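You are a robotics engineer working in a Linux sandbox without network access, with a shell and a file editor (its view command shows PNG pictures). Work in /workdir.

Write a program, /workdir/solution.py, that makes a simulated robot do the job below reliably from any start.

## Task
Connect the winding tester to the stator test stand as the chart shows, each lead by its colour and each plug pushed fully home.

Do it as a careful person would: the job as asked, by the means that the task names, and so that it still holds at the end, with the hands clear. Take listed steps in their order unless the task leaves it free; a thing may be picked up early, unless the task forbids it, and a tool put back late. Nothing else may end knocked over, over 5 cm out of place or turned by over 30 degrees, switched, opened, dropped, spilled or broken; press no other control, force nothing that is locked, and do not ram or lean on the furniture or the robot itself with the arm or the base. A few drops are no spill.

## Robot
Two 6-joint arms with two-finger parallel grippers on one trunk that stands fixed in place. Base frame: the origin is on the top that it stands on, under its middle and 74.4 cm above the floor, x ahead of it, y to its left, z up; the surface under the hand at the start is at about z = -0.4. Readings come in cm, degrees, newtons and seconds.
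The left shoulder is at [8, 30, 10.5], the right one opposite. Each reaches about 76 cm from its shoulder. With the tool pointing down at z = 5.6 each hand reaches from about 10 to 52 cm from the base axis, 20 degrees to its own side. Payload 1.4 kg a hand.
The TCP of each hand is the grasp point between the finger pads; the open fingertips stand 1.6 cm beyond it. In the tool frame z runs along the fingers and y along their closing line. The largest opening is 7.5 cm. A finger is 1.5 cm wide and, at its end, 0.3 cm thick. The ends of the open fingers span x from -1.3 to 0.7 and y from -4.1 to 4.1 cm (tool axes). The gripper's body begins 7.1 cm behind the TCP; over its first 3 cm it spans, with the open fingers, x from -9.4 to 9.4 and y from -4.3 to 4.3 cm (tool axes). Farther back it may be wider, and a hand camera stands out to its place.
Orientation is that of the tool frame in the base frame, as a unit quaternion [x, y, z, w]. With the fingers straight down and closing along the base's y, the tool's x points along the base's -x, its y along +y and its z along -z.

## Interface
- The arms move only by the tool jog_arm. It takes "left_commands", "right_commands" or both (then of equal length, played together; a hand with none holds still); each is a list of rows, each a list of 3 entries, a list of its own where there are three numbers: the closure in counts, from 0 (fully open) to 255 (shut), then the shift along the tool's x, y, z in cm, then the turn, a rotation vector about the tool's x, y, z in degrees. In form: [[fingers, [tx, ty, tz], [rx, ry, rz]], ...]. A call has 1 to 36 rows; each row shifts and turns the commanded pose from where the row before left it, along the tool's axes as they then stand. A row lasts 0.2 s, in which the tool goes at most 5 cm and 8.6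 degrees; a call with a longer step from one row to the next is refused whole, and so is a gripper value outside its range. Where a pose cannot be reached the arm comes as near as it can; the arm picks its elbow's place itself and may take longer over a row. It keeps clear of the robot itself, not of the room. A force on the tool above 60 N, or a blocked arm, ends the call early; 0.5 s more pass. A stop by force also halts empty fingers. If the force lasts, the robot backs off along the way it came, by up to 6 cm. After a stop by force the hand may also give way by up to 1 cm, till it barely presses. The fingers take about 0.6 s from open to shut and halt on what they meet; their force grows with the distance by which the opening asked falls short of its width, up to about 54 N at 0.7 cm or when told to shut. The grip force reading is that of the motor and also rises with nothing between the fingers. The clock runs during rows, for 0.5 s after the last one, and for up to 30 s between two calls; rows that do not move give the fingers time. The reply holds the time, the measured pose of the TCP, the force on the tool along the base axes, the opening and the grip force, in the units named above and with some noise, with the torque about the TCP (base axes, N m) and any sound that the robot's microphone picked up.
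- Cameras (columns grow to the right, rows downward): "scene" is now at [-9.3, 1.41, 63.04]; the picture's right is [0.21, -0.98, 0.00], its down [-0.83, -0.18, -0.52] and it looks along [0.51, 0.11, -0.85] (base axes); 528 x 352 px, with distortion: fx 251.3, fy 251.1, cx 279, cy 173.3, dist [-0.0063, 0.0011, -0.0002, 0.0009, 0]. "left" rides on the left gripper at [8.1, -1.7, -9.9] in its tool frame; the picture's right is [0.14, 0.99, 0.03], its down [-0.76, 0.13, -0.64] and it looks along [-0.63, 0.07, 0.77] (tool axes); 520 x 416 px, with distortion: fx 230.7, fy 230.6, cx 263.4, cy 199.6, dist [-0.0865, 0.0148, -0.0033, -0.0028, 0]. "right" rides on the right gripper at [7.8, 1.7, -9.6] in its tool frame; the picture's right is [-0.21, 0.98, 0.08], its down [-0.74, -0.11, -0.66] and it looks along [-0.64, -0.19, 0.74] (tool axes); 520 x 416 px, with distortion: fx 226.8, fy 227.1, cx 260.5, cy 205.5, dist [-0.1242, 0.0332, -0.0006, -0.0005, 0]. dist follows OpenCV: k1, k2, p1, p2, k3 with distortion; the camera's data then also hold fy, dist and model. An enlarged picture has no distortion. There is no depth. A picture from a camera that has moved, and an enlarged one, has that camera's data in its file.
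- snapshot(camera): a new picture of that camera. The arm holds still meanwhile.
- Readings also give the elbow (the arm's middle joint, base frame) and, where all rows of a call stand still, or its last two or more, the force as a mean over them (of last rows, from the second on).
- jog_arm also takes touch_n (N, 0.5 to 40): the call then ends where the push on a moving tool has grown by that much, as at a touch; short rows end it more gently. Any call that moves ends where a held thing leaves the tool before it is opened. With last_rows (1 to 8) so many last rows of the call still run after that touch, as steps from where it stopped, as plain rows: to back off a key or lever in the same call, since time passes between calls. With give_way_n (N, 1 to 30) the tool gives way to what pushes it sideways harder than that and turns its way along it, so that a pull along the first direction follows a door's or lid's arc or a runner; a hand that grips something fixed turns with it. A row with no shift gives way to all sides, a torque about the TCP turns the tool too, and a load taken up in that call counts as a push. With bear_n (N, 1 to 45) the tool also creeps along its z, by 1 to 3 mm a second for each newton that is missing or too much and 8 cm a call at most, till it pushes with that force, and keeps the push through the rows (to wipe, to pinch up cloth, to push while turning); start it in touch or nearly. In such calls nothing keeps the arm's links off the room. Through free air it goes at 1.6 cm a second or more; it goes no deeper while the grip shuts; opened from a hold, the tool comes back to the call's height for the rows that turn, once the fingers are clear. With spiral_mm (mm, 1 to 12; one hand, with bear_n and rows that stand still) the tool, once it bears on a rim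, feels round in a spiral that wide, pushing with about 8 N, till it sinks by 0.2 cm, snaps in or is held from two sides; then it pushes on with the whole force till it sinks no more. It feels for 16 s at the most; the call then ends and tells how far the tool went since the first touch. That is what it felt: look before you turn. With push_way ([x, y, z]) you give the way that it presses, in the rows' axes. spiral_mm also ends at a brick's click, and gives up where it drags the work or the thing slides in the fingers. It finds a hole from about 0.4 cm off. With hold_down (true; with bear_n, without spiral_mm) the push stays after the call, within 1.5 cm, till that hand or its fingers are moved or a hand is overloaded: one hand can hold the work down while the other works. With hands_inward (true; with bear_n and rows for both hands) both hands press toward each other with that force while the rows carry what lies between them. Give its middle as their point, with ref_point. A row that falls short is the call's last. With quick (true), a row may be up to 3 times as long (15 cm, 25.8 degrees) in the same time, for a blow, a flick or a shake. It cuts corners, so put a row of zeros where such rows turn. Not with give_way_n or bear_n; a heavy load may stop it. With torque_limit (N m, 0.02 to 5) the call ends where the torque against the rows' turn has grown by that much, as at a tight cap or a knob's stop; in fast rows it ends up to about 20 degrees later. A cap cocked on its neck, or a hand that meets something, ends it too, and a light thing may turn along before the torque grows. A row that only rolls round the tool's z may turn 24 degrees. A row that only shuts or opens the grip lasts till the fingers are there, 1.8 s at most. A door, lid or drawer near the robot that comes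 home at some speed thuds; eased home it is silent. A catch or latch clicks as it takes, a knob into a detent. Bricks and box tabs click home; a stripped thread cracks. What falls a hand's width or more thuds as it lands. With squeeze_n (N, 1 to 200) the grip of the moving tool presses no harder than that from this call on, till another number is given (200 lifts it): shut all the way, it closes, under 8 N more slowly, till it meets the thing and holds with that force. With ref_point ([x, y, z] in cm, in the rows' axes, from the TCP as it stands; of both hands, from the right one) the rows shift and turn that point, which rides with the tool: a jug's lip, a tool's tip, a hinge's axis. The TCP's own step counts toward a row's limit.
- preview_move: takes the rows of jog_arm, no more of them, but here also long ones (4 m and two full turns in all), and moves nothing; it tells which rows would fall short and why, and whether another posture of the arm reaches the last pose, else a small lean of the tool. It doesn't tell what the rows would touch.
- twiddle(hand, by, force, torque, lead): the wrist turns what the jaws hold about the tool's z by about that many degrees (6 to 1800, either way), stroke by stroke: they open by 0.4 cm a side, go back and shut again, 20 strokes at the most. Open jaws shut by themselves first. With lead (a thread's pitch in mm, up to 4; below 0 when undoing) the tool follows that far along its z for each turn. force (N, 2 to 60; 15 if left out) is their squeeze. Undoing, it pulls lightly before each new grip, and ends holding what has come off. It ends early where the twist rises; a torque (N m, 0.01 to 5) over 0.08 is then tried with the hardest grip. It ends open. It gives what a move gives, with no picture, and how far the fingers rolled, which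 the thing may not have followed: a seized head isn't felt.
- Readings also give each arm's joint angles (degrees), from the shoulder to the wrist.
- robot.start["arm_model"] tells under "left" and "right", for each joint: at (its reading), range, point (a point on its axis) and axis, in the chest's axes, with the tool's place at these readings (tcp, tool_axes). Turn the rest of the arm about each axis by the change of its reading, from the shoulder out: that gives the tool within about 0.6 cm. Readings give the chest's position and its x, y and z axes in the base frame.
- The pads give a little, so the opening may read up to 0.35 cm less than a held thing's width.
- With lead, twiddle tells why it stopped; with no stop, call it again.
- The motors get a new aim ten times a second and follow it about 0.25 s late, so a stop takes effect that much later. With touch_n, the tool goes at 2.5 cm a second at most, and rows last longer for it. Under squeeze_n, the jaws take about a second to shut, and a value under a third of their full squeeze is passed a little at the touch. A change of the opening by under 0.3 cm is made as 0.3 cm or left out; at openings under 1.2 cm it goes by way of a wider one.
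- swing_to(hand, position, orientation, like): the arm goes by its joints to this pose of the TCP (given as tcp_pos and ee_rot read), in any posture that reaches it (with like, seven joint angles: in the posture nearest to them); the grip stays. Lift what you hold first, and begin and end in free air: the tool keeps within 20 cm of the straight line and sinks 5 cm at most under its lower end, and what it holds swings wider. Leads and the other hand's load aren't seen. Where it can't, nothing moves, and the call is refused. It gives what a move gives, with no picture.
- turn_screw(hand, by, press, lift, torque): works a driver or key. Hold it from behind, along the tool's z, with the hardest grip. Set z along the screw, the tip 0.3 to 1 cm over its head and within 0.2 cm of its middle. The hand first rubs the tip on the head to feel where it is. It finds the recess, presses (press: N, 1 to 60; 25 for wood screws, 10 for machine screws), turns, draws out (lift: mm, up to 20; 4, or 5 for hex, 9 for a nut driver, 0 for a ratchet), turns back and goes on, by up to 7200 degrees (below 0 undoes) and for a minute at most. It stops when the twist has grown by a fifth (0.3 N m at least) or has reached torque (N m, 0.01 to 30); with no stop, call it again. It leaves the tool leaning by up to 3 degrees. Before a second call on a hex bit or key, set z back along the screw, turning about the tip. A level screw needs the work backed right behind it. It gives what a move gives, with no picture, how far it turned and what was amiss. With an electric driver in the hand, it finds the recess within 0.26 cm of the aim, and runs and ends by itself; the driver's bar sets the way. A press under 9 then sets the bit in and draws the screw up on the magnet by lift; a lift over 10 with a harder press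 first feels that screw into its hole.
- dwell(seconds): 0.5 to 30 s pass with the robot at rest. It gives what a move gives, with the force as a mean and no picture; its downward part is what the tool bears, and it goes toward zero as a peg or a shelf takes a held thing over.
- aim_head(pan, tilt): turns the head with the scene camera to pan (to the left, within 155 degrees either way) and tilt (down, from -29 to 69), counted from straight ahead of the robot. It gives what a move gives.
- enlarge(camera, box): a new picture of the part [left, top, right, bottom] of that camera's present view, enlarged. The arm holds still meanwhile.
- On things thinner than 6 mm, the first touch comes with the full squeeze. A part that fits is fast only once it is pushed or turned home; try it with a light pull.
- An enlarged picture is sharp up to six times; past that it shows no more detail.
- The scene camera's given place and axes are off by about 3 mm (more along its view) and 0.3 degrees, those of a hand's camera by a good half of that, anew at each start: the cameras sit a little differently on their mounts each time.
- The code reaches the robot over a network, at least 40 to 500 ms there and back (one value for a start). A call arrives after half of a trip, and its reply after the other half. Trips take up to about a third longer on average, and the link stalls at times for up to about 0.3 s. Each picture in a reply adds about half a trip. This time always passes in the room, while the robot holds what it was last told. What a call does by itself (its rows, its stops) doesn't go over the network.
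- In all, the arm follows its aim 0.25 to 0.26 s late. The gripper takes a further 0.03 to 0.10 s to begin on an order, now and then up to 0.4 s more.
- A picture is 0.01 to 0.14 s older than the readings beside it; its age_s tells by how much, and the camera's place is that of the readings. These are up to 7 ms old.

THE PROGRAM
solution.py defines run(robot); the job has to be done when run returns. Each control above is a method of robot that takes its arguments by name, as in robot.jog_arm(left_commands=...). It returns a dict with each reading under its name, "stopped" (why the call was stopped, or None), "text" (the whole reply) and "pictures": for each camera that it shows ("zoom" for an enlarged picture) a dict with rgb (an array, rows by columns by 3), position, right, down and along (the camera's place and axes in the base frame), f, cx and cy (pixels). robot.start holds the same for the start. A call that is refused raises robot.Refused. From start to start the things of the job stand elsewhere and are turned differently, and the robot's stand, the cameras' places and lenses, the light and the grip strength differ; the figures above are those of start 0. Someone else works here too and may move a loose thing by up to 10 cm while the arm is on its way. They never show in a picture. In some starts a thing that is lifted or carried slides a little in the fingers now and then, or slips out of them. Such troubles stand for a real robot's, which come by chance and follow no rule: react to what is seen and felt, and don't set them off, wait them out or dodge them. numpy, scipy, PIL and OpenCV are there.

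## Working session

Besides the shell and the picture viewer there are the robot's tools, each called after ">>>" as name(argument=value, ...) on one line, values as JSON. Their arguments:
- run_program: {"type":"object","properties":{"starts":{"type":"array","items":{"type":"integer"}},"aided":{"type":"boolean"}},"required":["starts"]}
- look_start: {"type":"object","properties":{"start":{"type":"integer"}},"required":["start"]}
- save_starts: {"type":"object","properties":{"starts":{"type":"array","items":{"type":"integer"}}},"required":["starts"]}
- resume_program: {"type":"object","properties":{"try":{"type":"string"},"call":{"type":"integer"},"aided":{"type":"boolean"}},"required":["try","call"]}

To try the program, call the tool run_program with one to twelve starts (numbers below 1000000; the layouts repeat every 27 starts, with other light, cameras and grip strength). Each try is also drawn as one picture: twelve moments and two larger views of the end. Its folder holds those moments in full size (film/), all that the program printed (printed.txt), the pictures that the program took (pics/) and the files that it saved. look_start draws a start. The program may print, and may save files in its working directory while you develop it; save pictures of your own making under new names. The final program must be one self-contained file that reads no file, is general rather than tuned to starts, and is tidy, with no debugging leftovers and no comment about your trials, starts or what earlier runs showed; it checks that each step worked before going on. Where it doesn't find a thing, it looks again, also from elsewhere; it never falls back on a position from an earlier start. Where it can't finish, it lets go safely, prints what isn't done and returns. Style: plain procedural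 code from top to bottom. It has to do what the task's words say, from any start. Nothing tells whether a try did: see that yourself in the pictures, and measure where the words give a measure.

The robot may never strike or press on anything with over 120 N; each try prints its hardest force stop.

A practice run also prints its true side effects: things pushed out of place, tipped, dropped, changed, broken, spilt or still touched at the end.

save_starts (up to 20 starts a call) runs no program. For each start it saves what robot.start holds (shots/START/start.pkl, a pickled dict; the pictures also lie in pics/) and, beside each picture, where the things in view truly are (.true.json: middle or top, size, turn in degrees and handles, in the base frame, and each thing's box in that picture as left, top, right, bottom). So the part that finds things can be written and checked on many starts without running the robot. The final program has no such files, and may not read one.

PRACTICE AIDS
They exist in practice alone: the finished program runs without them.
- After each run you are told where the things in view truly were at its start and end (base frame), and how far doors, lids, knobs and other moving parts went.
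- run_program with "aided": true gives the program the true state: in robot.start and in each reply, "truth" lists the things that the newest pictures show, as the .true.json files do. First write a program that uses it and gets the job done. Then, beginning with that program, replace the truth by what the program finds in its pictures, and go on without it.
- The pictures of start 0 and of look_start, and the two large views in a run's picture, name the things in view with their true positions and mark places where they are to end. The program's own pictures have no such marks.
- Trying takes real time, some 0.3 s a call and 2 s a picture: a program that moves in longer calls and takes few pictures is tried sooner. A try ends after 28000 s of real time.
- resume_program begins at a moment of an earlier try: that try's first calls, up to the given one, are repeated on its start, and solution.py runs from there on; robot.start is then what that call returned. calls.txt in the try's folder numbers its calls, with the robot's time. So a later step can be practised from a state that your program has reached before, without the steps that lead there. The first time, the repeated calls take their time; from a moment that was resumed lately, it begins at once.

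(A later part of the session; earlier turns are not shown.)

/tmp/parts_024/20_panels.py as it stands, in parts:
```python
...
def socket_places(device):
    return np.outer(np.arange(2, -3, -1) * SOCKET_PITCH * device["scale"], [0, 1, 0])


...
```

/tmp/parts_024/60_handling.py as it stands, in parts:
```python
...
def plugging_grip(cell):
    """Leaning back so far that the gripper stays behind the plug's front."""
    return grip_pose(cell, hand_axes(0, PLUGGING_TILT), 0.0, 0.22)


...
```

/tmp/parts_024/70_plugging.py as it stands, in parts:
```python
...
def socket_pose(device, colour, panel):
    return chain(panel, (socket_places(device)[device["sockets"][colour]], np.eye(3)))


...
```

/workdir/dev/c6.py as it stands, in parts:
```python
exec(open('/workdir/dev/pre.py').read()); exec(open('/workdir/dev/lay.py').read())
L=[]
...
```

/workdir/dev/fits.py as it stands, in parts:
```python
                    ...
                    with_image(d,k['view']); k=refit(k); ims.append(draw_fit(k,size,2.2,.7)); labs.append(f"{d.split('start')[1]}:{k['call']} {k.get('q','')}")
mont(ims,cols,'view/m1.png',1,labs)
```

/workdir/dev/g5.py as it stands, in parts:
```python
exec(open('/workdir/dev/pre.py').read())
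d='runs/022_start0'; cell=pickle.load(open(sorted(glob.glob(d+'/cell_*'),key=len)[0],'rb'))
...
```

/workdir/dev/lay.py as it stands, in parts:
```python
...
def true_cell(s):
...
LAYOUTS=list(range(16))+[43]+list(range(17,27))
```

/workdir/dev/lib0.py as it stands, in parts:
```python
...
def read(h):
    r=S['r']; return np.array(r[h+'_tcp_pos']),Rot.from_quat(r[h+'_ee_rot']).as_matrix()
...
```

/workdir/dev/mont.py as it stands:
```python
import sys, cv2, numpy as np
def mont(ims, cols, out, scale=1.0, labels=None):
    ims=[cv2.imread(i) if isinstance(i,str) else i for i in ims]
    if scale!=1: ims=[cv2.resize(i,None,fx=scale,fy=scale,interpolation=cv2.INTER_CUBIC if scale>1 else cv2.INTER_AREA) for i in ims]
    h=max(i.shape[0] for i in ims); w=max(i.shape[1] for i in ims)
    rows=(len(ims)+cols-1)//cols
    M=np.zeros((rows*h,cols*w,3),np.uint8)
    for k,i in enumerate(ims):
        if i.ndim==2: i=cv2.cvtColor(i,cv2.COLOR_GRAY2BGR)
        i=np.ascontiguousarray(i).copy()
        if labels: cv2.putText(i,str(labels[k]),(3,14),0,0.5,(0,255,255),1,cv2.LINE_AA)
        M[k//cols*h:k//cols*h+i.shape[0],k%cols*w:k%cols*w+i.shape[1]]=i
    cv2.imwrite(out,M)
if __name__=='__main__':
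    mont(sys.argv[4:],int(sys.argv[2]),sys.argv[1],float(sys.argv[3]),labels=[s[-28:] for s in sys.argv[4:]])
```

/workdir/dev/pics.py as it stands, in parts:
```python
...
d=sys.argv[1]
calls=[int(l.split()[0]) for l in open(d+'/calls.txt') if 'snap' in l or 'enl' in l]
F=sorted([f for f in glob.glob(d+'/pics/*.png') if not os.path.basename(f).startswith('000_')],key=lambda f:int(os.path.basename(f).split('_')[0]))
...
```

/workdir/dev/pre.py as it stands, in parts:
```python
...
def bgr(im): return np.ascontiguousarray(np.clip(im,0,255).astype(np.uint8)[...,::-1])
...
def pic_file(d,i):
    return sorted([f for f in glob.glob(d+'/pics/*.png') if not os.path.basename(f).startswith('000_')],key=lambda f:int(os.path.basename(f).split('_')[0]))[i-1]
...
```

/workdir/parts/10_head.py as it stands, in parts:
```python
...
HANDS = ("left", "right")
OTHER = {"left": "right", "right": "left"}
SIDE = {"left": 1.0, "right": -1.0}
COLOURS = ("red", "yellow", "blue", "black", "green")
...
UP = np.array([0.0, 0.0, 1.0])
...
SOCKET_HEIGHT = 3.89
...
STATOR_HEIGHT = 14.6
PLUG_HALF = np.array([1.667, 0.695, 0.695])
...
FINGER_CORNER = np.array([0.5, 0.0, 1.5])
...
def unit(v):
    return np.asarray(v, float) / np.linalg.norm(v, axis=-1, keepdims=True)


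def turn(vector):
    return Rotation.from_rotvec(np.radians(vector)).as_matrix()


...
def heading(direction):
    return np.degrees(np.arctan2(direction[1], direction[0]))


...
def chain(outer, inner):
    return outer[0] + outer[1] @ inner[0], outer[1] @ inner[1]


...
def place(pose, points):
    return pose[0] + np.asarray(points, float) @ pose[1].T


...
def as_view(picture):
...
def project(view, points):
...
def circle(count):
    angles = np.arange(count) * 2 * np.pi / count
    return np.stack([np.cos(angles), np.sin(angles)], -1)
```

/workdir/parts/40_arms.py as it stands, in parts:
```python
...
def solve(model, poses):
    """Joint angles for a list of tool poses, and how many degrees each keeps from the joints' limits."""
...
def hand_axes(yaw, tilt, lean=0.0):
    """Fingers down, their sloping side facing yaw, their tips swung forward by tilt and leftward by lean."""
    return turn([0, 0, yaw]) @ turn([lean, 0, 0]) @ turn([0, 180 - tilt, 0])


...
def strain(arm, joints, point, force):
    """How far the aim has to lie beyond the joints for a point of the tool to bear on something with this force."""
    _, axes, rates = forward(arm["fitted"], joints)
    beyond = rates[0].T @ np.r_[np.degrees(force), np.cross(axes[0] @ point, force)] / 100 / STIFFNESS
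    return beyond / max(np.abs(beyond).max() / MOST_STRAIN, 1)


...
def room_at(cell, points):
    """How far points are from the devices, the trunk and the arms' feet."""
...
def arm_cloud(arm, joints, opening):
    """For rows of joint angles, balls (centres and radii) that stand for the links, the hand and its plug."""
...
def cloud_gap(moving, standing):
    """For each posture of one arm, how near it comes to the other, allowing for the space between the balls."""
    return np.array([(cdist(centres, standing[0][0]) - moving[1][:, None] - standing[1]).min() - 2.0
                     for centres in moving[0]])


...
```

```bash
cd /workdir && g(){ awk -F'[[ ]' -v a=$2 -v b=$3 '{if ($0 ~ /^\[[0-9]+ /) c=$2+0} c>=a && c<=b' runs/$1/log.txt | grep -E "PUSH|drive|FED" | sed -E 's/  +/ /g; s/ [0-9]+s\]/]/; s/\. / /g; s/(blue|black|red) (stand|tester) //; s/ w [0-9.]+$//' | cut -c1-150; echo; }; g 025_start2 191 196; g 025_start2 519 523;  g 025_start1 470 475; grep -n "PUSH black stand" runs/025_start7/log.txt | head -2 | cut -c1-30; g 025_start7 965 972; grep -E "PUSH black stand" runs/020_start2/log.txt | head -12 | cut -c1-110
```

```text
[191] FED wanted [-0.85 0 0.1 ] tip [ 0.31 -0 0.02] next 2.50 0.00
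[193] drive r 14 q [ 29 -5 133 17 112 29.] lead [-1.04 1.23 -0.73 -2.43 0.05 0.02] tcp [37.27, -17.67, 5.21] F [-7.3, 1.0, 3.4]
[194] PUSH 4 [ 0.43 -0.01 -0 ] [ 0.05 -0.11 -0.22] [-0.5 -0.1 0.5]
[195] drive r 13 q [ 28 -5 133 16 113 29.] lead [-1.06 1.14 -0.52 -2.79 0.44 0.01] tcp [37.72, -17.79, 5.18] F [-9.4, -0.9, 1.1]
[196] PUSH 6 [ 0.5 -0.02 -0 ] [ 0.38 -0.15 1.08] [-0.5 -0.4 -1 ]

[520] drive r 14 q [ 13 -5 135 5 98 10.] lead [-0.52 1.23 -1.27 -1.14 -0.04 -0.33] tcp [41.34, -23.42, 5.22] F [-8.3, -1.3, 1.3]
[521] PUSH 4 [ 0.47 -0.01 0.03] [ 0.35 -0.05 1.07] [ 0.3 -1.2 -1 ]
[522] drive r 14 q [ 12 -3 134 5 97 8.] lead [-0.34 1.29 -1.21 -1.76 0.27 -0.2 ] tcp [42.02, -23.61, 5.24] F [-9.8, -1.1, 1.9]
[523] PUSH 6 [ 0.53 -0.02 0.03] [ 0.61 -0.12 1.7 ] [ 0.4 -1 -1.6]

[470] FED wanted [-0.85 0 0.1 ] tip [ 0.26 -0 0.04] next 2.50 0.00
[472] drive l 14 q [ 20 -4 135 9 104 18.] lead [ 0.07 1.05 -0.63 -2.09 0.14 0.19] tcp [39.59, 20.62, 4.38] F [-6.9, 2.8, 2.8]
[473] PUSH 4 [0.95 0 0.04] [0.02 0.04 0.25] [-0.2 -0.4 -0.4]
[474] drive l 14 q [ 20 -3 134 9 104 18.] lead [-0.22 1.6 -0.89 -3.31 0.18 0.34] tcp [40.14, 20.72, 4.35] F [-11.6, 2.5, 3.4]
[475] PUSH 6 [1.06 0.02 0.03] [ 0.44 0.12 -1.32] [ 0.1 -0.4 1 ]

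1260:[963 1255s] PUSH black st
1262:[965 1259s] PUSH black st
[965] PUSH 6 [ 0.97 -0.01 0.02] [ 0.06 -0.02 0.08] [-0.3 -0.5 0.1]
[966] drive r 14 q [ 26 -3 134 13 111 24.] lead [-1.44 2.41 -0.65 -4.49 1.08 -0.03] tcp [38.1, -19.27, 3.89] F [-12.5, -0.5, 7.9]
[967] PUSH 8 [ 1.04 -0 0.01] [ 0.02 -0.02 0.05] [-0.4 0.1 0.6]
[968] drive r 13 q [ 26 -3 133 14 111 24.] lead [-1.65 2.53 -0.16 -6.13 1.58 -0 ] tcp [38.16, -19.29, 3.9] F [-14.2, 0.1, 10.6]
[969] PUSH 10 [ 1.08 -0 0.01] [ 0.01 -0.01 -0.07] [-0.8 0.5 0.7]
[970] drive r 13 q [ 25 -3 134 13 111 24.] lead [-1.89 3.17 -0.74 -6.29 1.96 0.22] tcp [38.19, -19.33, 3.86] F [-17.4, 1.2, 9.8]
[971] PUSH 12 [ 1.1 -0 0 ] [ 0.02 -0.03 0 ] [-0.6 0.1 0.8]
[972] drive r 13 q [ 25 -2 133 14 111 24.] lead [-2.13 3.18 -0.21 -7.78 2.32 0.04] tcp [38.27, -19.33, 3.88] F [-19.6, 1.1, 12.4]

[228 427s] PUSH black stand 2 [ 0.44 -0.01 -0.01] [ 0.02 -0.01 -0.08] [-0.   0.3  0.2]
[230 430s] PUSH black stand 3 [ 0.5  -0.01 -0.01] [ 0.03 -0.02 -0.18] [-0.1  0.4  0.5]
[232 434s] PUSH black stand 4 [ 0.53 -0.01 -0.01] [ 0.05 -0.05 -0.18] [-0.2  0.4  0.6]
[234 438s] PUSH black stand 5 [ 0.57 -0.   -0.01] [ 0.07 -0.07 -0.2 ] [-0.2  0.4  0.6]
[236 442s] PUSH black stand 6 [ 0.57 -0.   -0.01] [ 0.08 -0.08 -0.21] [-0.3  0.4  0.7]
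[238 445s] PUSH black stand 7 [ 0.87 -0.   -0.01] [ 0.09 -0.1  -0.42] [-0.3  1.   0.8]
[240 449s] PUSH black stand 8 [ 1.08 -0.   -0.01] [ 0.13 -0.12 -0.4 ] [-0.1  0.5  0.8]
[242 453s] PUSH black stand 9 [ 1.13  0.   -0.01] [ 0.15 -0.14 -0.33] [-0.3  0.3  0.9]
[244 456s] PUSH black stand 10 [ 1.15  0.   -0.01] [ 0.16 -0.16 -0.38] [-0.4  0.4  1. ]
[246 460s] PUSH black stand 12 [ 1.16  0.   -0.01] [ 0.23 -0.2  -0.42] [-0.4  0.3  1. ]
[248 464s] PUSH black stand 14 [ 1.19  0.01 -0.01] [ 0.26 -0.2  -0.46] [-0.4  0.3  1.1]
[250 468s] PUSH black stand 16 [ 1.22  0.   -0.  ] [ 0.3  -0.24 -0.45] [-0.4  0.1  1.1]
```

```bash
cd /workdir && for s in 2 6; do grep -E "PUSH|touch|SNAP" runs/020_start$s/log.txt | sed -E 's/[][]/ /g' | awk '{if($3=="PUSH") printf "%s%s:%.1f ",substr($5,1,1),$6,$10; else printf "\n%s ",$3}'; echo; done; for r in 025_start2 023_start6 025_start4 025_start1; do echo $r; for k in tester stand; do grep "follow $k" runs/$r/log.txt | sed -E 's/[][(),]/ /g' | awk '{x=sprintf("%.1f,%.1f,%.0f",$7,$8,$9); if((($7-a)^2+($8-b)^2)>0.03) {printf "%s:%s ",$1,x; a=$7;b=$8}}'; echo; done; done
```

```text
t2:-0.0 t3:0.0 t4:0.1 t5:0.1 t6:0.1 t7:0.1 t8:0.1 t9:0.2 t10:0.2 t12:0.2 t14:0.3 t16:0.3 t18:0.4 t22:0.5 
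touch t6:0.1 t8:0.2 t10:0.2 t12:0.3 t14:0.6 t16:1.1 t18:1.8 s2:0.0 s3:0.0 s4:0.1 s5:0.1 s6:0.1 s7:0.1 s8:0.1 s9:0.1 s10:0.2 s12:0.2 s14:0.3 s16:0.3 s18:0.4 s22:1.2 
touch s6:0.1 s8:0.3 s10:0.4 s12:0.7 s14:1.0 s16:1.5 
t2:-0.0 t3:0.0 t4:0.0 t5:0.1 t6:0.1 t7:0.1 t8:0.1 t9:0.2 t10:0.2 t12:0.3 t14:0.3 t16:0.4 t18:0.4 t22:0.5 
touch t6:0.1 t8:0.2 t10:0.3 t12:1.0 t14:1.9 s2:-0.0 s3:-0.0 s4:0.0 s5:0.1 s6:0.1 s7:0.1 s8:0.1 s9:0.1 s10:0.2 s12:0.3 s14:0.7 
touch s6:0.1 s8:0.2 s10:0.2 s12:0.2 s14:0.3 s16:0.4 s18:0.4 s21:1.0 s24:1.8 t2:-0.1 t3:-0.0 t4:0.0 t5:0.0 t6:0.1 t7:0.1 t8:0.3 t9:0.5 
touch t6:0.2 t8:0.2 t10:0.3 t12:0.6 t14:1.6 
025_start2
45:50.3,16.1,-12 
46:42.3,-14.3,-7 89:42.8,-14.3,-8 221:43.7,-14.6,-4 266:44.6,-14.8,-1 310:45.2,-15.0,1 544:46.0,-15.3,5 862:44.8,-15.2,8 
023_start6
39:44.1,3.5,-1 669:46.0,3.3,1 711:46.9,3.3,2 
40:40.6,-24.7,3 274:41.3,-24.4,0 350:41.8,-24.2,-2 583:42.1,-24.0,-3 788:42.4,-24.2,-2 
025_start4
46:43.4,7.2,13 92:43.2,7.4,13 446:43.5,7.3,14 
45:47.2,-21.2,4 
025_start1
46:42.5,9.3,7 96:43.2,13.3,-2 142:43.5,12.2,2 495:43.8,12.3,0 
45:49.5,-15.8,9 
```

```bash
cd /workdir; ls dev/*.py | tr '\n' ' '; for d in runs/021_* runs/022_*; do echo -n "$d: "; grep -E "PUSH|touch|SNAP" $d/log.txt | sed -E 's/[][]/ /g' | awk '{if($3=="PUSH") l=sprintf("%s%s%s:%.1f",substr($4,1,3),substr($5,1,1),$6,$10); else printf "%s %s, ",l,$3}'; echo; done; grep -n -A14 "^def shove" runs/021_start*/solution.py | head -20 | cut -d- -f3- | cut -c1-170
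```

```text
dev/a1.py dev/a2.py dev/a3.py dev/a4.py dev/a5.py dev/b1.py dev/b2.py dev/b3.py dev/b4.py dev/b5.py dev/b6.py dev/b7.py dev/build.py dev/c1.py dev/c2.py dev/c3.py dev/c4.py dev/c5.py dev/c6.py dev/c7.py dev/e1.py dev/e2.py dev/e3.py dev/e4.py dev/e5.py dev/e6.py dev/e7.py dev/e8.py dev/e9.py dev/ed.py dev/f1.py dev/f2.py dev/f3.py dev/f4.py dev/f5.py dev/fits.py dev/g1.py dev/g2.py dev/g3.py dev/g4.py dev/g5.py dev/held.py dev/kin.py dev/lay.py dev/lib0.py dev/maps.py dev/mont.py dev/pics.py dev/pre.py dev/prelude.py dev/push.py dev/slide.py dev/sum.py dev/sv.py dev/x0.py dev/x1.py dev/x2.py dev/x3.py dev/x4.py runs/021_start0: 
runs/021_start23: 
runs/021_start5: 
runs/021_start6: 
runs/022_start0: 
runs/022_start2: 
runs/022_start23: 
runs/022_start6: 
runs/021_start0/solution.py:1174:def shove(cell, hand, mouth, force):
    """Pushes the plug on with this force, rocking the joints through their friction so that the pin doesn't bind."""
    arm, joints = cell[hand], read_joints(cell, hand)
    rates = inward_rates(arm, joints, mouth)
    aim = joints + 0.15 * rates + strain(arm, joints, arm["held"][0], force * mouth[1][:, 0])
    return drive(cell, hand, [aim + leads(arm, way * np.sign(rates)) for way in (0, 1, 1, -1, -1, 0, 1, 1, 1, 0)], 2.0)


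def find_hole(cell, hand, device, colour, mouth):
    """Feeds the pin into the socket, drawing back after each miss. Gives the mouth's pose, or None."""
    arm = cell[hand]
    ways = np.sign(inward_rates(arm, joints_for(cell, hand, mouth, np.zeros(3)), mouth))
    trim, across = np.zeros(3), np.array([0, 1, 1])
    for count, (aside, up) in enumerate(HOLE_SEARCH):
        wanted = np.array([-0.85, aside, up + 0.1])

runs/021_start23/solution.py:1174:def shove(cell, hand, mouth, force):
    """Pushes the plug on with this force, rocking the joints through their friction so that the pin doesn't bind."""
    arm, joints = cell[hand], read_joints(cell, hand)
    rates = inward_rates(arm, joints, mouth)
```

```bash
cd /workdir && cat dev/x4.py | cut -c1-200; for d in runs/022_*; do echo "$d: "; grep -vE "drive|settle|sight|line|cand|follow|travel|hold|hands|arm fit|gauge|panel|grip|spot|ready|rel |held|pitch|FED|SAYS" $d/log.txt | sed -E 's/\[[0-9]+ [0-9]+s\] //; s/  +/ /g' | awk '{printf "%s %s %s %s %s| ",$1,$2,$3,$4,$5}' | cut -c1-900; echo; done
```

```text
import pickle
XR=[]
def xpull(cell,hand,mouth,tip,force,down):
    arm, tip = cell[hand], tip - [0.15, 0, 0]
    pivot = chain(mouth, (tip - [max(tip[0] / 2, 0.2), 0, 0], np.eye(3)))
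    tool = chain(invert(pivot), tool_for(cell, hand, mouth, tip))
    path, _ = solve(arm["fitted"], [chain(nudge(pivot, [0, 0, 0, 0, pitch, yaw]), tool) for pitch, yaw in WIGGLE])
    load = strain(arm, path[0], invert(tool)[0], mouth[1] @ [force, 0, -down])
    return drive(cell, hand, path + load + leads(arm, -np.sign(inward_rates(arm, path[0], mouth))), 0.6, rest=1)
def xseries(cell,hand,device,colour,forces,ratio):
    relax(cell,hand); snaps=cell['snaps']; mouth,tip=sight_socket(cell,hand,device,colour); first=mouth; x0=tip[0]; last=None
    for force in (0,)+forces:
        if force: (shove if force>0 else xpull)(cell,hand,mouth,tip,force,ratio*abs(force)); mouth,tip=sight_socket(cell,hand,device,colour)
        mv=(mouth[0]-first[0])@first[1][:,0]; ang=turn_vector(mouth[1].T@chain(tool_pose(cell,hand),cell[hand]['held'])[1])
        XR.append(dict(hand=hand,kind=device['kind'],variant=str(ratio),force=force,aim=cell[hand]['aim'],q=read_joints(cell,hand),W=np.r_[cell['reply'][hand+'_contact_force'],cell['reply'][hand+'_ft_
        if cell['snaps']>snaps or (last is not None and abs(mv-last)>.3) or (force<0 and tip[0]<x0-.6): break
        if force: last=mv
    relax(cell,hand); pickle.dump(XR,open('R.pkl','wb')); return tip[0]<x0-.6
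def press_home(cell,hand,device,colour):
    for i,ratio in enumerate((.8,0,.4,.8)):
        xseries(cell,hand,device,colour,tuple(range(4,25,2)),ratio)
        if i==3 or not xseries(cell,hand,device,colour,tuple(range(-4,-19,-2)),.3): break
        mouth,tip=sight_socket(cell,hand,device,colour)
        if tip[0]<.25 and not find_hole(cell,hand,device,colour,mouth): break
    xseries(cell,hand,device,colour,tuple(range(8,25,2)),.81)
    XR.append(None)
    if XR.count(None)==2: MAXR[0]=0
    return True
runs/022_start0: 
#### ROUND 1 {'tester': {},| == RELAY red left for| #### ROUND 2 {'tester': {},| == RELAY red left for| #### ROUND 3 {'tester': {},| == PLUG red tester | PLUGGED red tester True | #### ROUND 4 {'tester': {'red':| seat tester red -0.25 [| SETBACK red   | #### ROUND 5 {'tester': {'red':| seat tester red -0.25 [| SETBACK red   | #### ROUND 6 {'tester': {'red':| seat tester red -0.25 [| == RELAY blue right for| #### ROUND 7 {'tester': {'red':| seat tester red -0.25 [| == PLUG blue stand | PLUGGED blue stand True | #### ROUND 8 {'tester': {'red':| END real 1614.79 cpu 122.90| 

runs/022_start2: 
#### ROUND 1 {'tester': {},| == PLUG red stand | PLUGGED red stand True | #### ROUND 2 {'tester': {},| seat stand red 0.02 [| == PLUG red tester | PLUGGED red tester True | #### ROUND 3 {'tester': {'red':| END real 1341.01 cpu 72.83| 

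runs/022_start23: 
#### ROUND 1 {'stand': {},| == RELAY red left for| #### ROUND 2 {'stand': {},| == PLUG red stand | NO PANEL {'calls': 144, 'pics':| Traceback (most recent call last):| try: _run(_Proxy(robot))   | ~~~~^^^^^^^^^^^^^^^    | work(cell)    | ~~~~^^^^^^    | if not advance_lead(cell, colour, layings):| ~~~~~~~~~~~~^^^^^^^^^^^^^^^^^^^^^^^    | if lay and not plug_in(cell,| ~~~~~~~^^^^^^^^^^^^^^^^^^^^^^^^^^^^    | device["plugged"][colour] = cell["snaps"] > snaps| ~~~~~~~~~~^^^^^^^^^^^^^^^^^^^^^^^^^^^^    | if i==3 or not xseries(cell,hand,device,colour,tuple(range(-4,-19,-2)),.3):| ~~~~~~~^^^^^^^^^^^^^^^^^^^^^^^^^^^^^^^^^^^^^^^^^^^^^^^^^^^^    | ~~~~~^^^    | TypeError: 'NoneType' object is not|     | END real 374.57 cpu 26.05| 

runs/022_start6: 
#### ROUND 1 {'tester': {},| == PLUG red stand | PLUGGED red stand True | #### ROUND 2 {'tester': {},| seat stand red 1.24 [| == RELAY red left for| #### ROUND 3 {'tester': {},| seat stand red 1.26 [| == PLUG red tester | STOPPED left stopped in row| PLUGGED red tester True | #### ROUND 4 {'tester': {'red':| END real 2123.69 cpu 161.45| 
```

```bash
cd /workdir && python3 - <<'EOF'
import pickle,glob,numpy as np
for d in sorted(glob.glob('runs/022_*')):
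    R=pickle.load(open(d+'/R.pkl','rb')); print(d, list(R[0].keys()) if '0' in d[-1] else '')
    o=''
    for r in R:
        if r is None: continue
        if r['force']==0: o+=f"\n  {r['kind'][0]} r={r['variant']} x0={r['tip'][0]:.2f}"; last=len(o)
        elif r['force']>0 and r['force']%6==0: o=o[:last]+f" {r['force']}:{r['tip'][0]:.2f}/{r['mv']:.1f}"; last=len(o)
        else: o=o[:last]+f" {r['force']}:{r['tip'][0]:.2f}/{r['mv']:.1f}"
    print(o[1:])
EOF
```

```text
runs/022_start0 ['hand', 'kind', 'variant', 'force', 'aim', 'q', 'W', 'mouth', 'tip', 'mv', 'ang', 'snap', 'heard', 'call']
  t r=0.8 x0=0.61 6:1.05/0.0 8:1.42/0.0
  t r=0.3 x0=1.42 -8:-4.41/-0.1
  t r=0 x0=0.91 6:1.49/0.1
  t r=0.3 x0=1.49 -8:-4.41/-0.1
  t r=0.4 x0=0.91 6:1.44/0.1
  t r=0.3 x0=1.44 -8:-4.77/-0.1
  t r=0.8 x0=0.89 6:1.09/0.0 8:1.48/0.0
  t r=0.81 x0=1.47 12:1.48/0.1 18:1.49/0.1 24:1.47/0.1
  s r=0.8 x0=0.40 6:1.21/0.1 10:1.69/0.1
  s r=0.3 x0=1.70 -10:-4.42/-0.1
  s r=0 x0=0.58 6:1.26/0.1 10:1.68/0.2
  s r=0.3 x0=1.68 -10:-4.60/-0.1
  s r=0.4 x0=0.55 6:1.10/0.1 10:1.61/0.1
  s r=0.3 x0=1.61 -10:-4.04/-0.2
  s r=0.8 x0=0.57 6:1.26/0.0 8:1.58/0.0
  s r=0.81 x0=1.58 12:1.71/0.1 18:1.71/0.1 24:1.71/0.2
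runs/022_start2 
  s r=0.8 x0=0.22 6:0.25/0.2 12:0.84/0.3 18:0.93/0.4 24:1.00/0.5
  s r=0.3 x0=1.01 -10:-6.16/-0.0
  s r=0 x0=0.19 6:0.34/0.3 12:0.93/0.4 18:1.04/0.6 22:1.47/1.1
  s r=0.3 x0=1.46 -18:1.26/-1.0
  s r=0.81 x0=1.27 12:1.30/0.4 18:1.37/0.4 24:1.46/0.5
  t r=0.8 x0=0.16 6:0.21/0.0 12:0.78/0.0 18:0.90/0.1 24:1.00/0.1
  t r=0.3 x0=1.00 -10:0.31/-0.4
  t r=0 x0=0.30 6:0.78/0.1 12:0.90/0.3 18:1.08/0.7 20:1.23/1.3
  t r=0.3 x0=1.22 -14:1.09/-1.1
  t r=0.81 x0=1.09 12:1.14/0.1 18:1.19/0.1 22:1.42/0.1
runs/022_start23 
  s r=0.8 x0=0.25 6:0.29/0.2 12:0.91/0.3 18:0.99/0.4 22:1.38/0.5
runs/022_start6 
  s r=0.8 x0=0.39 6:0.46/0.1 12:1.08/0.1 18:1.17/0.7
  s r=0.3 x0=1.17 -10:-5.65/-0.3
  s r=0.81 x0=0.44 12:0.56/0.1 18:0.65/0.6
  t r=0.8 x0=0.34 6:0.39/0.0 12:0.94/0.1 18:1.02/0.2 24:1.12/0.3
  t r=0.3 x0=1.13 -12:-5.40/-0.4
  t r=0 x0=0.36 6:0.47/0.2 12:0.90/0.3 18:1.14/0.6 20:1.16/1.1
  t r=0.3 x0=1.18 -16:-5.42/-0.0
  t r=0.4 x0=0.28 6:0.38/0.1 12:0.44/0.2 18:0.57/0.3 24:1.10/0.5
  t r=0.3 x0=1.10 -10:-5.10/-0.1
  t r=0.8 x0=0.35 6:0.39/0.1 12:0.95/0.1 18:1.09/0.2 24:1.18/0.3
  t r=0.81 x0=1.18 12:1.19/0.2 18:1.23/0.2 24:1.42/0.3
```

```bash
cd /workdir && cat dev/sv.py | head -30; ls shots | tr '\n' ' '; ls runs | grep 005 | wc -l; python3 -c "
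import json
T=json.load(open('shots/2/pics/000_scene.true.json')); T=T['things'] if isinstance(T,dict) else T
print([t['name'] for t in T]); print(T[-1])"
```

```text
def survey_data(d):
    L=[e for e in pickle.load(open(d+'/log.pkl','rb')) if e[0] in('pic','zoom')]; out={}
    for i,e in enumerate(L[:10]):
        out.setdefault(e[1],[]).append(as_view({**e[3],'rgb':cv2.imread(pic_file(d,i+1))[...,::-1]}))
    cell={'table':-0.55,'lenses':{'scene':out['scene'][0]}}
    cell['devices']=find_socket_rows(cell,out['tile'])
    for k,dev in cell['devices'].items(): measure_panel(cell,dev,out[k][0])
    cell['scale']=np.mean([x['scale'] for x in cell['devices'].values()])
    return cell,out
0 1 10 11 12 13 14 15 17 18 19 2 20 21 22 23 24 25 26 27 28 29 3 30 31 32 33 34 35 36 37 4 43 5 54 6 7 8 9 12
['red test lead', 'red plug', 'red plug', 'yellow test lead', 'yellow plug', 'yellow plug', 'blue test lead', 'blue plug', 'blue plug', 'black test lead', 'black plug', 'black plug', 'green test lead', 'green plug', 'green plug', 'stator test stand']
{'name': 'stator test stand', 'centre': [47.5, -15.2, 6.7], 'size': [22.6, 12.3, 13.8], 'yaw': -97.0, 'tilt': 0, 'foot_top_z': [-0.2, 13.6], 'box': [245, 129, 307, 175]}
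```

```bash
cd /workdir && cat > /tmp/t4.py <<'EOF'
exec(open('/workdir/dev/pre.py').read())
ims=[];labs=[]
for s in (1,2,3,4,5,7):
    d=f'runs/025_start{s}'
    cell=pickle.load(open(sorted(glob.glob(d+'/cell_*'),key=lambda f:(len(f),f))[0],'rb'))
    calls=[int(l.split()[0]) for l in open(d+'/calls.txt') if 'snap' in l or 'enl' in l]
    f=pic_file(d,calls.index(19)+1); j=json.load(open(f[:-4]+'.json')); j['rgb']=cv2.imread(f)[...,::-1]; v=as_view(j)
    im=bgr(v['image'])
    for dev in cell['devices'].values():
        for x,c in ((13,(0,0,255)),(16,(0,255,0)),(19,(255,0,0))):
            P=project(v,place(dev['pose'],np.array([[x,y,-SOCKET_HEIGHT] for y in np.arange(-18,19,1.5)])*dev['scale']))
            for q in P: cv2.circle(im,tuple(q.round().astype(int).tolist()),1,c,-1)
    for y in (-30,0,30):
        P=project(v,[[64,y,-.55],[64,y,40]]).round().astype(int); cv2.line(im,P[0].tolist(),P[1].tolist(),(255,0,255),1)
    ims.append(im);labs.append(s)
mont(ims,3,'view/m1.png',1,labs)
EOF
python3 /tmp/t4.py
```

```text
(no output)
```

View /workdir/view/m1.png

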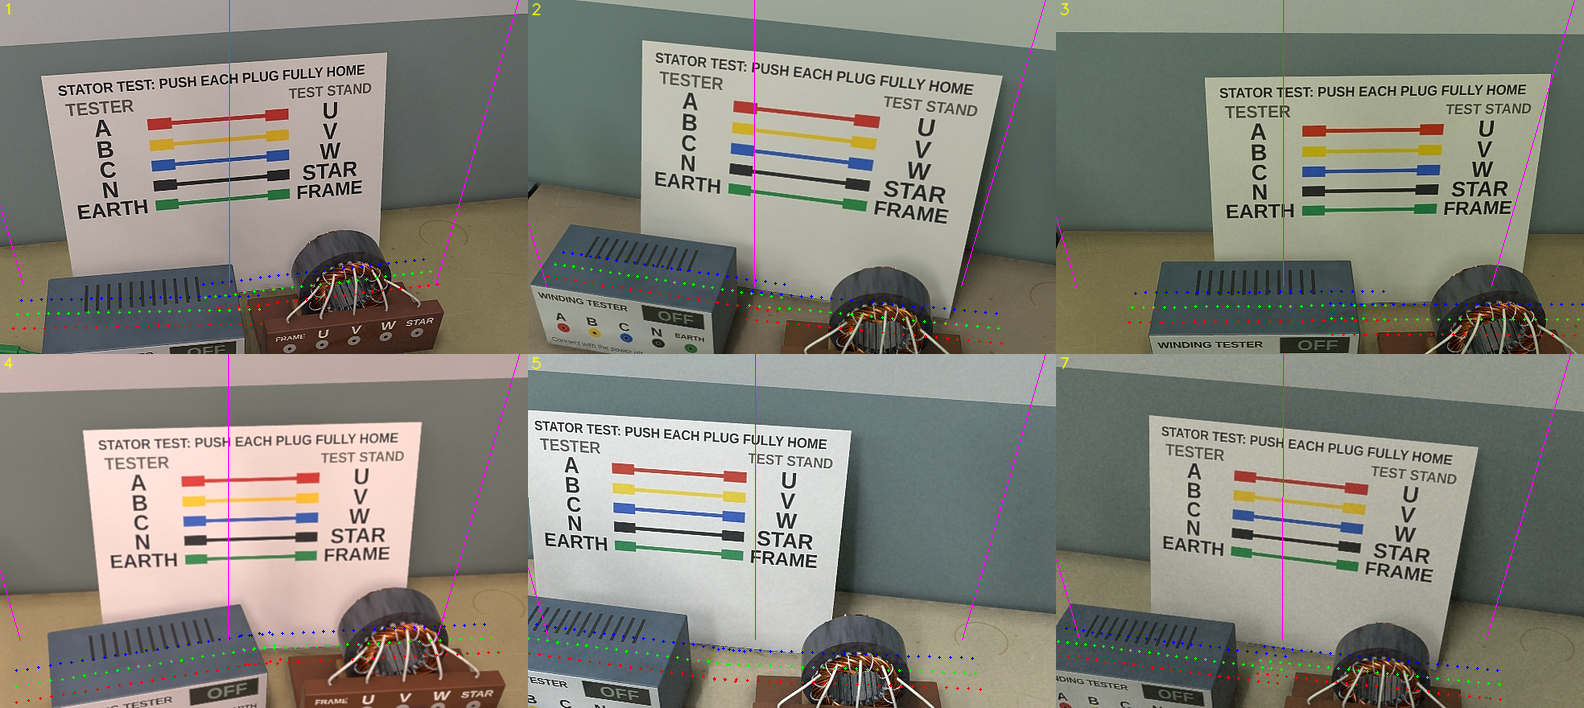

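```bash
cd /workdir && cat dev/lay.py | cut -c1-220
```

```text
def true_things(s):
    out={}
    for c in ('scene','left','right'):
        for t in json.load(open(f'/workdir/shots/{s}/pics/000_{c}.true.json'))['things']:
            out[(t['name'],tuple(t['centre']))]=t
    return list(out.values())
def true_cell(s):
    st=pickle.load(open(f'/workdir/shots/{s}/start.pkl','rb')); T=true_things(s)
    cell={'reply':st,'devices':{},'snaps':0,'lenses':{c:as_view(p) for c,p in st['pictures'].items()}}
    for h in HANDS: cell[h]=new_arm(st,h)
    cell['table']=min(t['foot_top_z'][0] for t in T if t['name'].endswith('plug'))
    for t in T:
        k={'winding tester':'tester','stator test stand':'stand'}.get(t['name'])
        if k:
            sc=max(t['size'][:2])/24; yaw=t['yaw']+90; c=np.array(t['centre'])-turn([0,0,yaw])[:,0]*6.5*sc
            cell['scale']=sc; cell['devices'][k]=dict(kind=k,scale=sc,plugged={},pose=panel_pose(cell,c[0],c[1],yaw,sc),hand='left' if k=='tester' else 'right',sockets=dict(zip(COLOURS,range(5) if k=='tester' else (1,2,3
    return cell,T
LAYOUTS=list(range(16))+[43]+list(range(17,27))
```

```bash
cd /workdir && cat > /tmp/t5.py <<'EOF'
exec(open('/workdir/dev/pre.py').read()); exec(open('/workdir/dev/lay.py').read()); VERB[0]=False
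def hook(device, edge, axes):
    ridges = np.array(list(itertools.product((0, -1), (-0.33, 0.33), [-1])))
    ways = ridges @ axes.T @ device["pose"][1]
    slopes = np.degrees(np.arctan2(ways[:, 2], -ways[:, 0]))
    ridge = ridges[slopes.argmin()]
    point = FINGER_CORNER + ridge * [1.13, 1, 0] + 1.8 * unit(ridge)
    return (edge - axes @ point, axes), point, slopes.min()
def best_hook(cell,hand,device,colour,working):
    arm, side = cell[hand], SIDE[hand]
    across = socket_places(device)[device["sockets"][colour], 1] / device["scale"]
    E = {"stand": [(10.3, 0, STATOR_HEIGHT)], "tester": [(13, y, 11.2) for y in {across, across/2, 0, 5*side, 9*side}]}[device["kind"]]
    edges = place(device["pose"], (np.array(E) - SOCKET_HEIGHT * UP) * device["scale"])
    outward = heading(edges[0] - arm["model"]["points"][0])
    S=list(itertools.product(range(-30, 81, 10), range(20, 75, 6), range(-100,101,25)))
    H=[hook(device,e,hand_axes(outward - side * yaw, tilt) @ turn([0, 0, spin]))+(y[1],(yaw,tilt,spin)) for e,y in zip(edges,E) for yaw,tilt,spin in S]
    H=[h for h in H if h[2]>15]
    joints,room=solve(arm['fitted'],[h[0] for h in H]); H=[h for h,r in zip(H,room) if r>5]; joints=joints[room>5]
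    if not H: return 0,'none'
    centres, radii = arm_cloud(arm, joints, 0.0)
    apart = cloud_gap((centres, radii), arm_cloud(cell[OTHER[hand]], working, 2 * PLUG_HALF[1]))
    tips = np.array([h[0][0] for h in H])
    clear = (room_at(cell, centres) - radii + 9 * (np.linalg.norm(centres - tips[:, None], axis=-1) < 4.5)).min(1)
    best=0,'blocked'
    for h,q,a,c in zip(H,joints,apart,clear):
        if a<1.5 or c<1.0: continue
        s=np.radians(min(h[2]+8,55)); f=np.array([-np.sin(s),0,-np.cos(s)])
        per=strain(arm,q,h[1],device['pose'][1]@f); F=min(20/np.abs(per).max(),35)
        lo,hi=arm['model']['range'].T; F=min(F,(np.where(per>0,hi-q,q-lo)/np.abs(per)).min())
        lever=(12+h[3]*np.sign(across-h[3]+1e-9))/(12+across*np.sign(across-h[3]+1e-9))
        cap=F*(np.sin(s)+.3*np.cos(s))*lever
        if cap>best[0]: best=cap,f"{h[2]:.0f}°{F:.0f}N"+(str(h[4]).replace(' ','') if V else '')
    return best
for s in LAYOUTS[:14]:
    cell,T=true_cell(s); o=[]; V=s in(5,)
    for dev in cell['devices'].values():
        for colour in sorted(COLOURS,key=dev['sockets'].get)[::2]:
            mouth = socket_pose(dev, colour, dev["pose"])
            tools = [chain(chain(mouth, ([-back, 0, 0], np.eye(3))), plugging_grip(cell)) for back in (6, 1.5, -3)]
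            r=[]
            for hand in HANDS:
                j,room=solve(cell[hand]['fitted'],tools)
                if room.min()>4: r.append((*best_hook(cell,OTHER[hand],dev,colour,j[1]),hand[0]))
            c=max(r); o.append(f"{dev['kind'][0]}{dev['sockets'][colour]}{c[2]} {c[0]:.0f} {c[1]}")
    print(s,' | '.join(o),flush=True)
EOF
time python3 /tmp/t5.py
```

```text
0 s0l 13 64°23N | s2r 0 blocked | s4r 8 35°16N
1 t0l 9 59°26N | t2r 21 64°21N | t4l 27 59°27N
2 s0l 12 56°22N | s2l 21 56°22N | s4r 10 46°17N
3 s0r 0 blocked | s2r 0 blocked | s4r 0 blocked
4 s0r 0 blocked | s2r 0 blocked | s4r 0 blocked
5 t0l 7 45°22N(30,74,25) | t2l 12 45°22N(30,74,25) | t4l 24 59°24N(30,74,50) | s0l 11 60°20N(60,56,25) | s2l 20 60°20N(60,56,25) | s4r 10 46°17N(20,56,-25)
6 s0r 0 blocked | s2r 0 blocked | s4r 0 blocked
7 t0l 8 57°24N | t2l 14 57°24N | t4l 27 85°27N
8 s0l 12 65°21N | s2r 0 blocked | s4r 7 26°15N
9 t0l 5 30°18N | t2r 21 70°21N | t4r 19 56°19N
10 s0l 13 79°22N | s2l 22 79°22N | s4r 9 42°16N | t0l 6 47°17N | t2r 15 40°27N | t4l 19 46°20N
11 t0l 6 45°20N | t2l 11 45°20N | t4l 22 49°22N | s0r 13 82°23N | s2r 22 82°23N | s4r 13 82°23N
12 s0r 0 none | s2r 0 none | s4r 0 none
13 s0l 12 66°21N | s2l 20 66°21N | s4r 8 33°15N
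real	0m24.559s
user	0m24.285s
sys	0m0.210s
```

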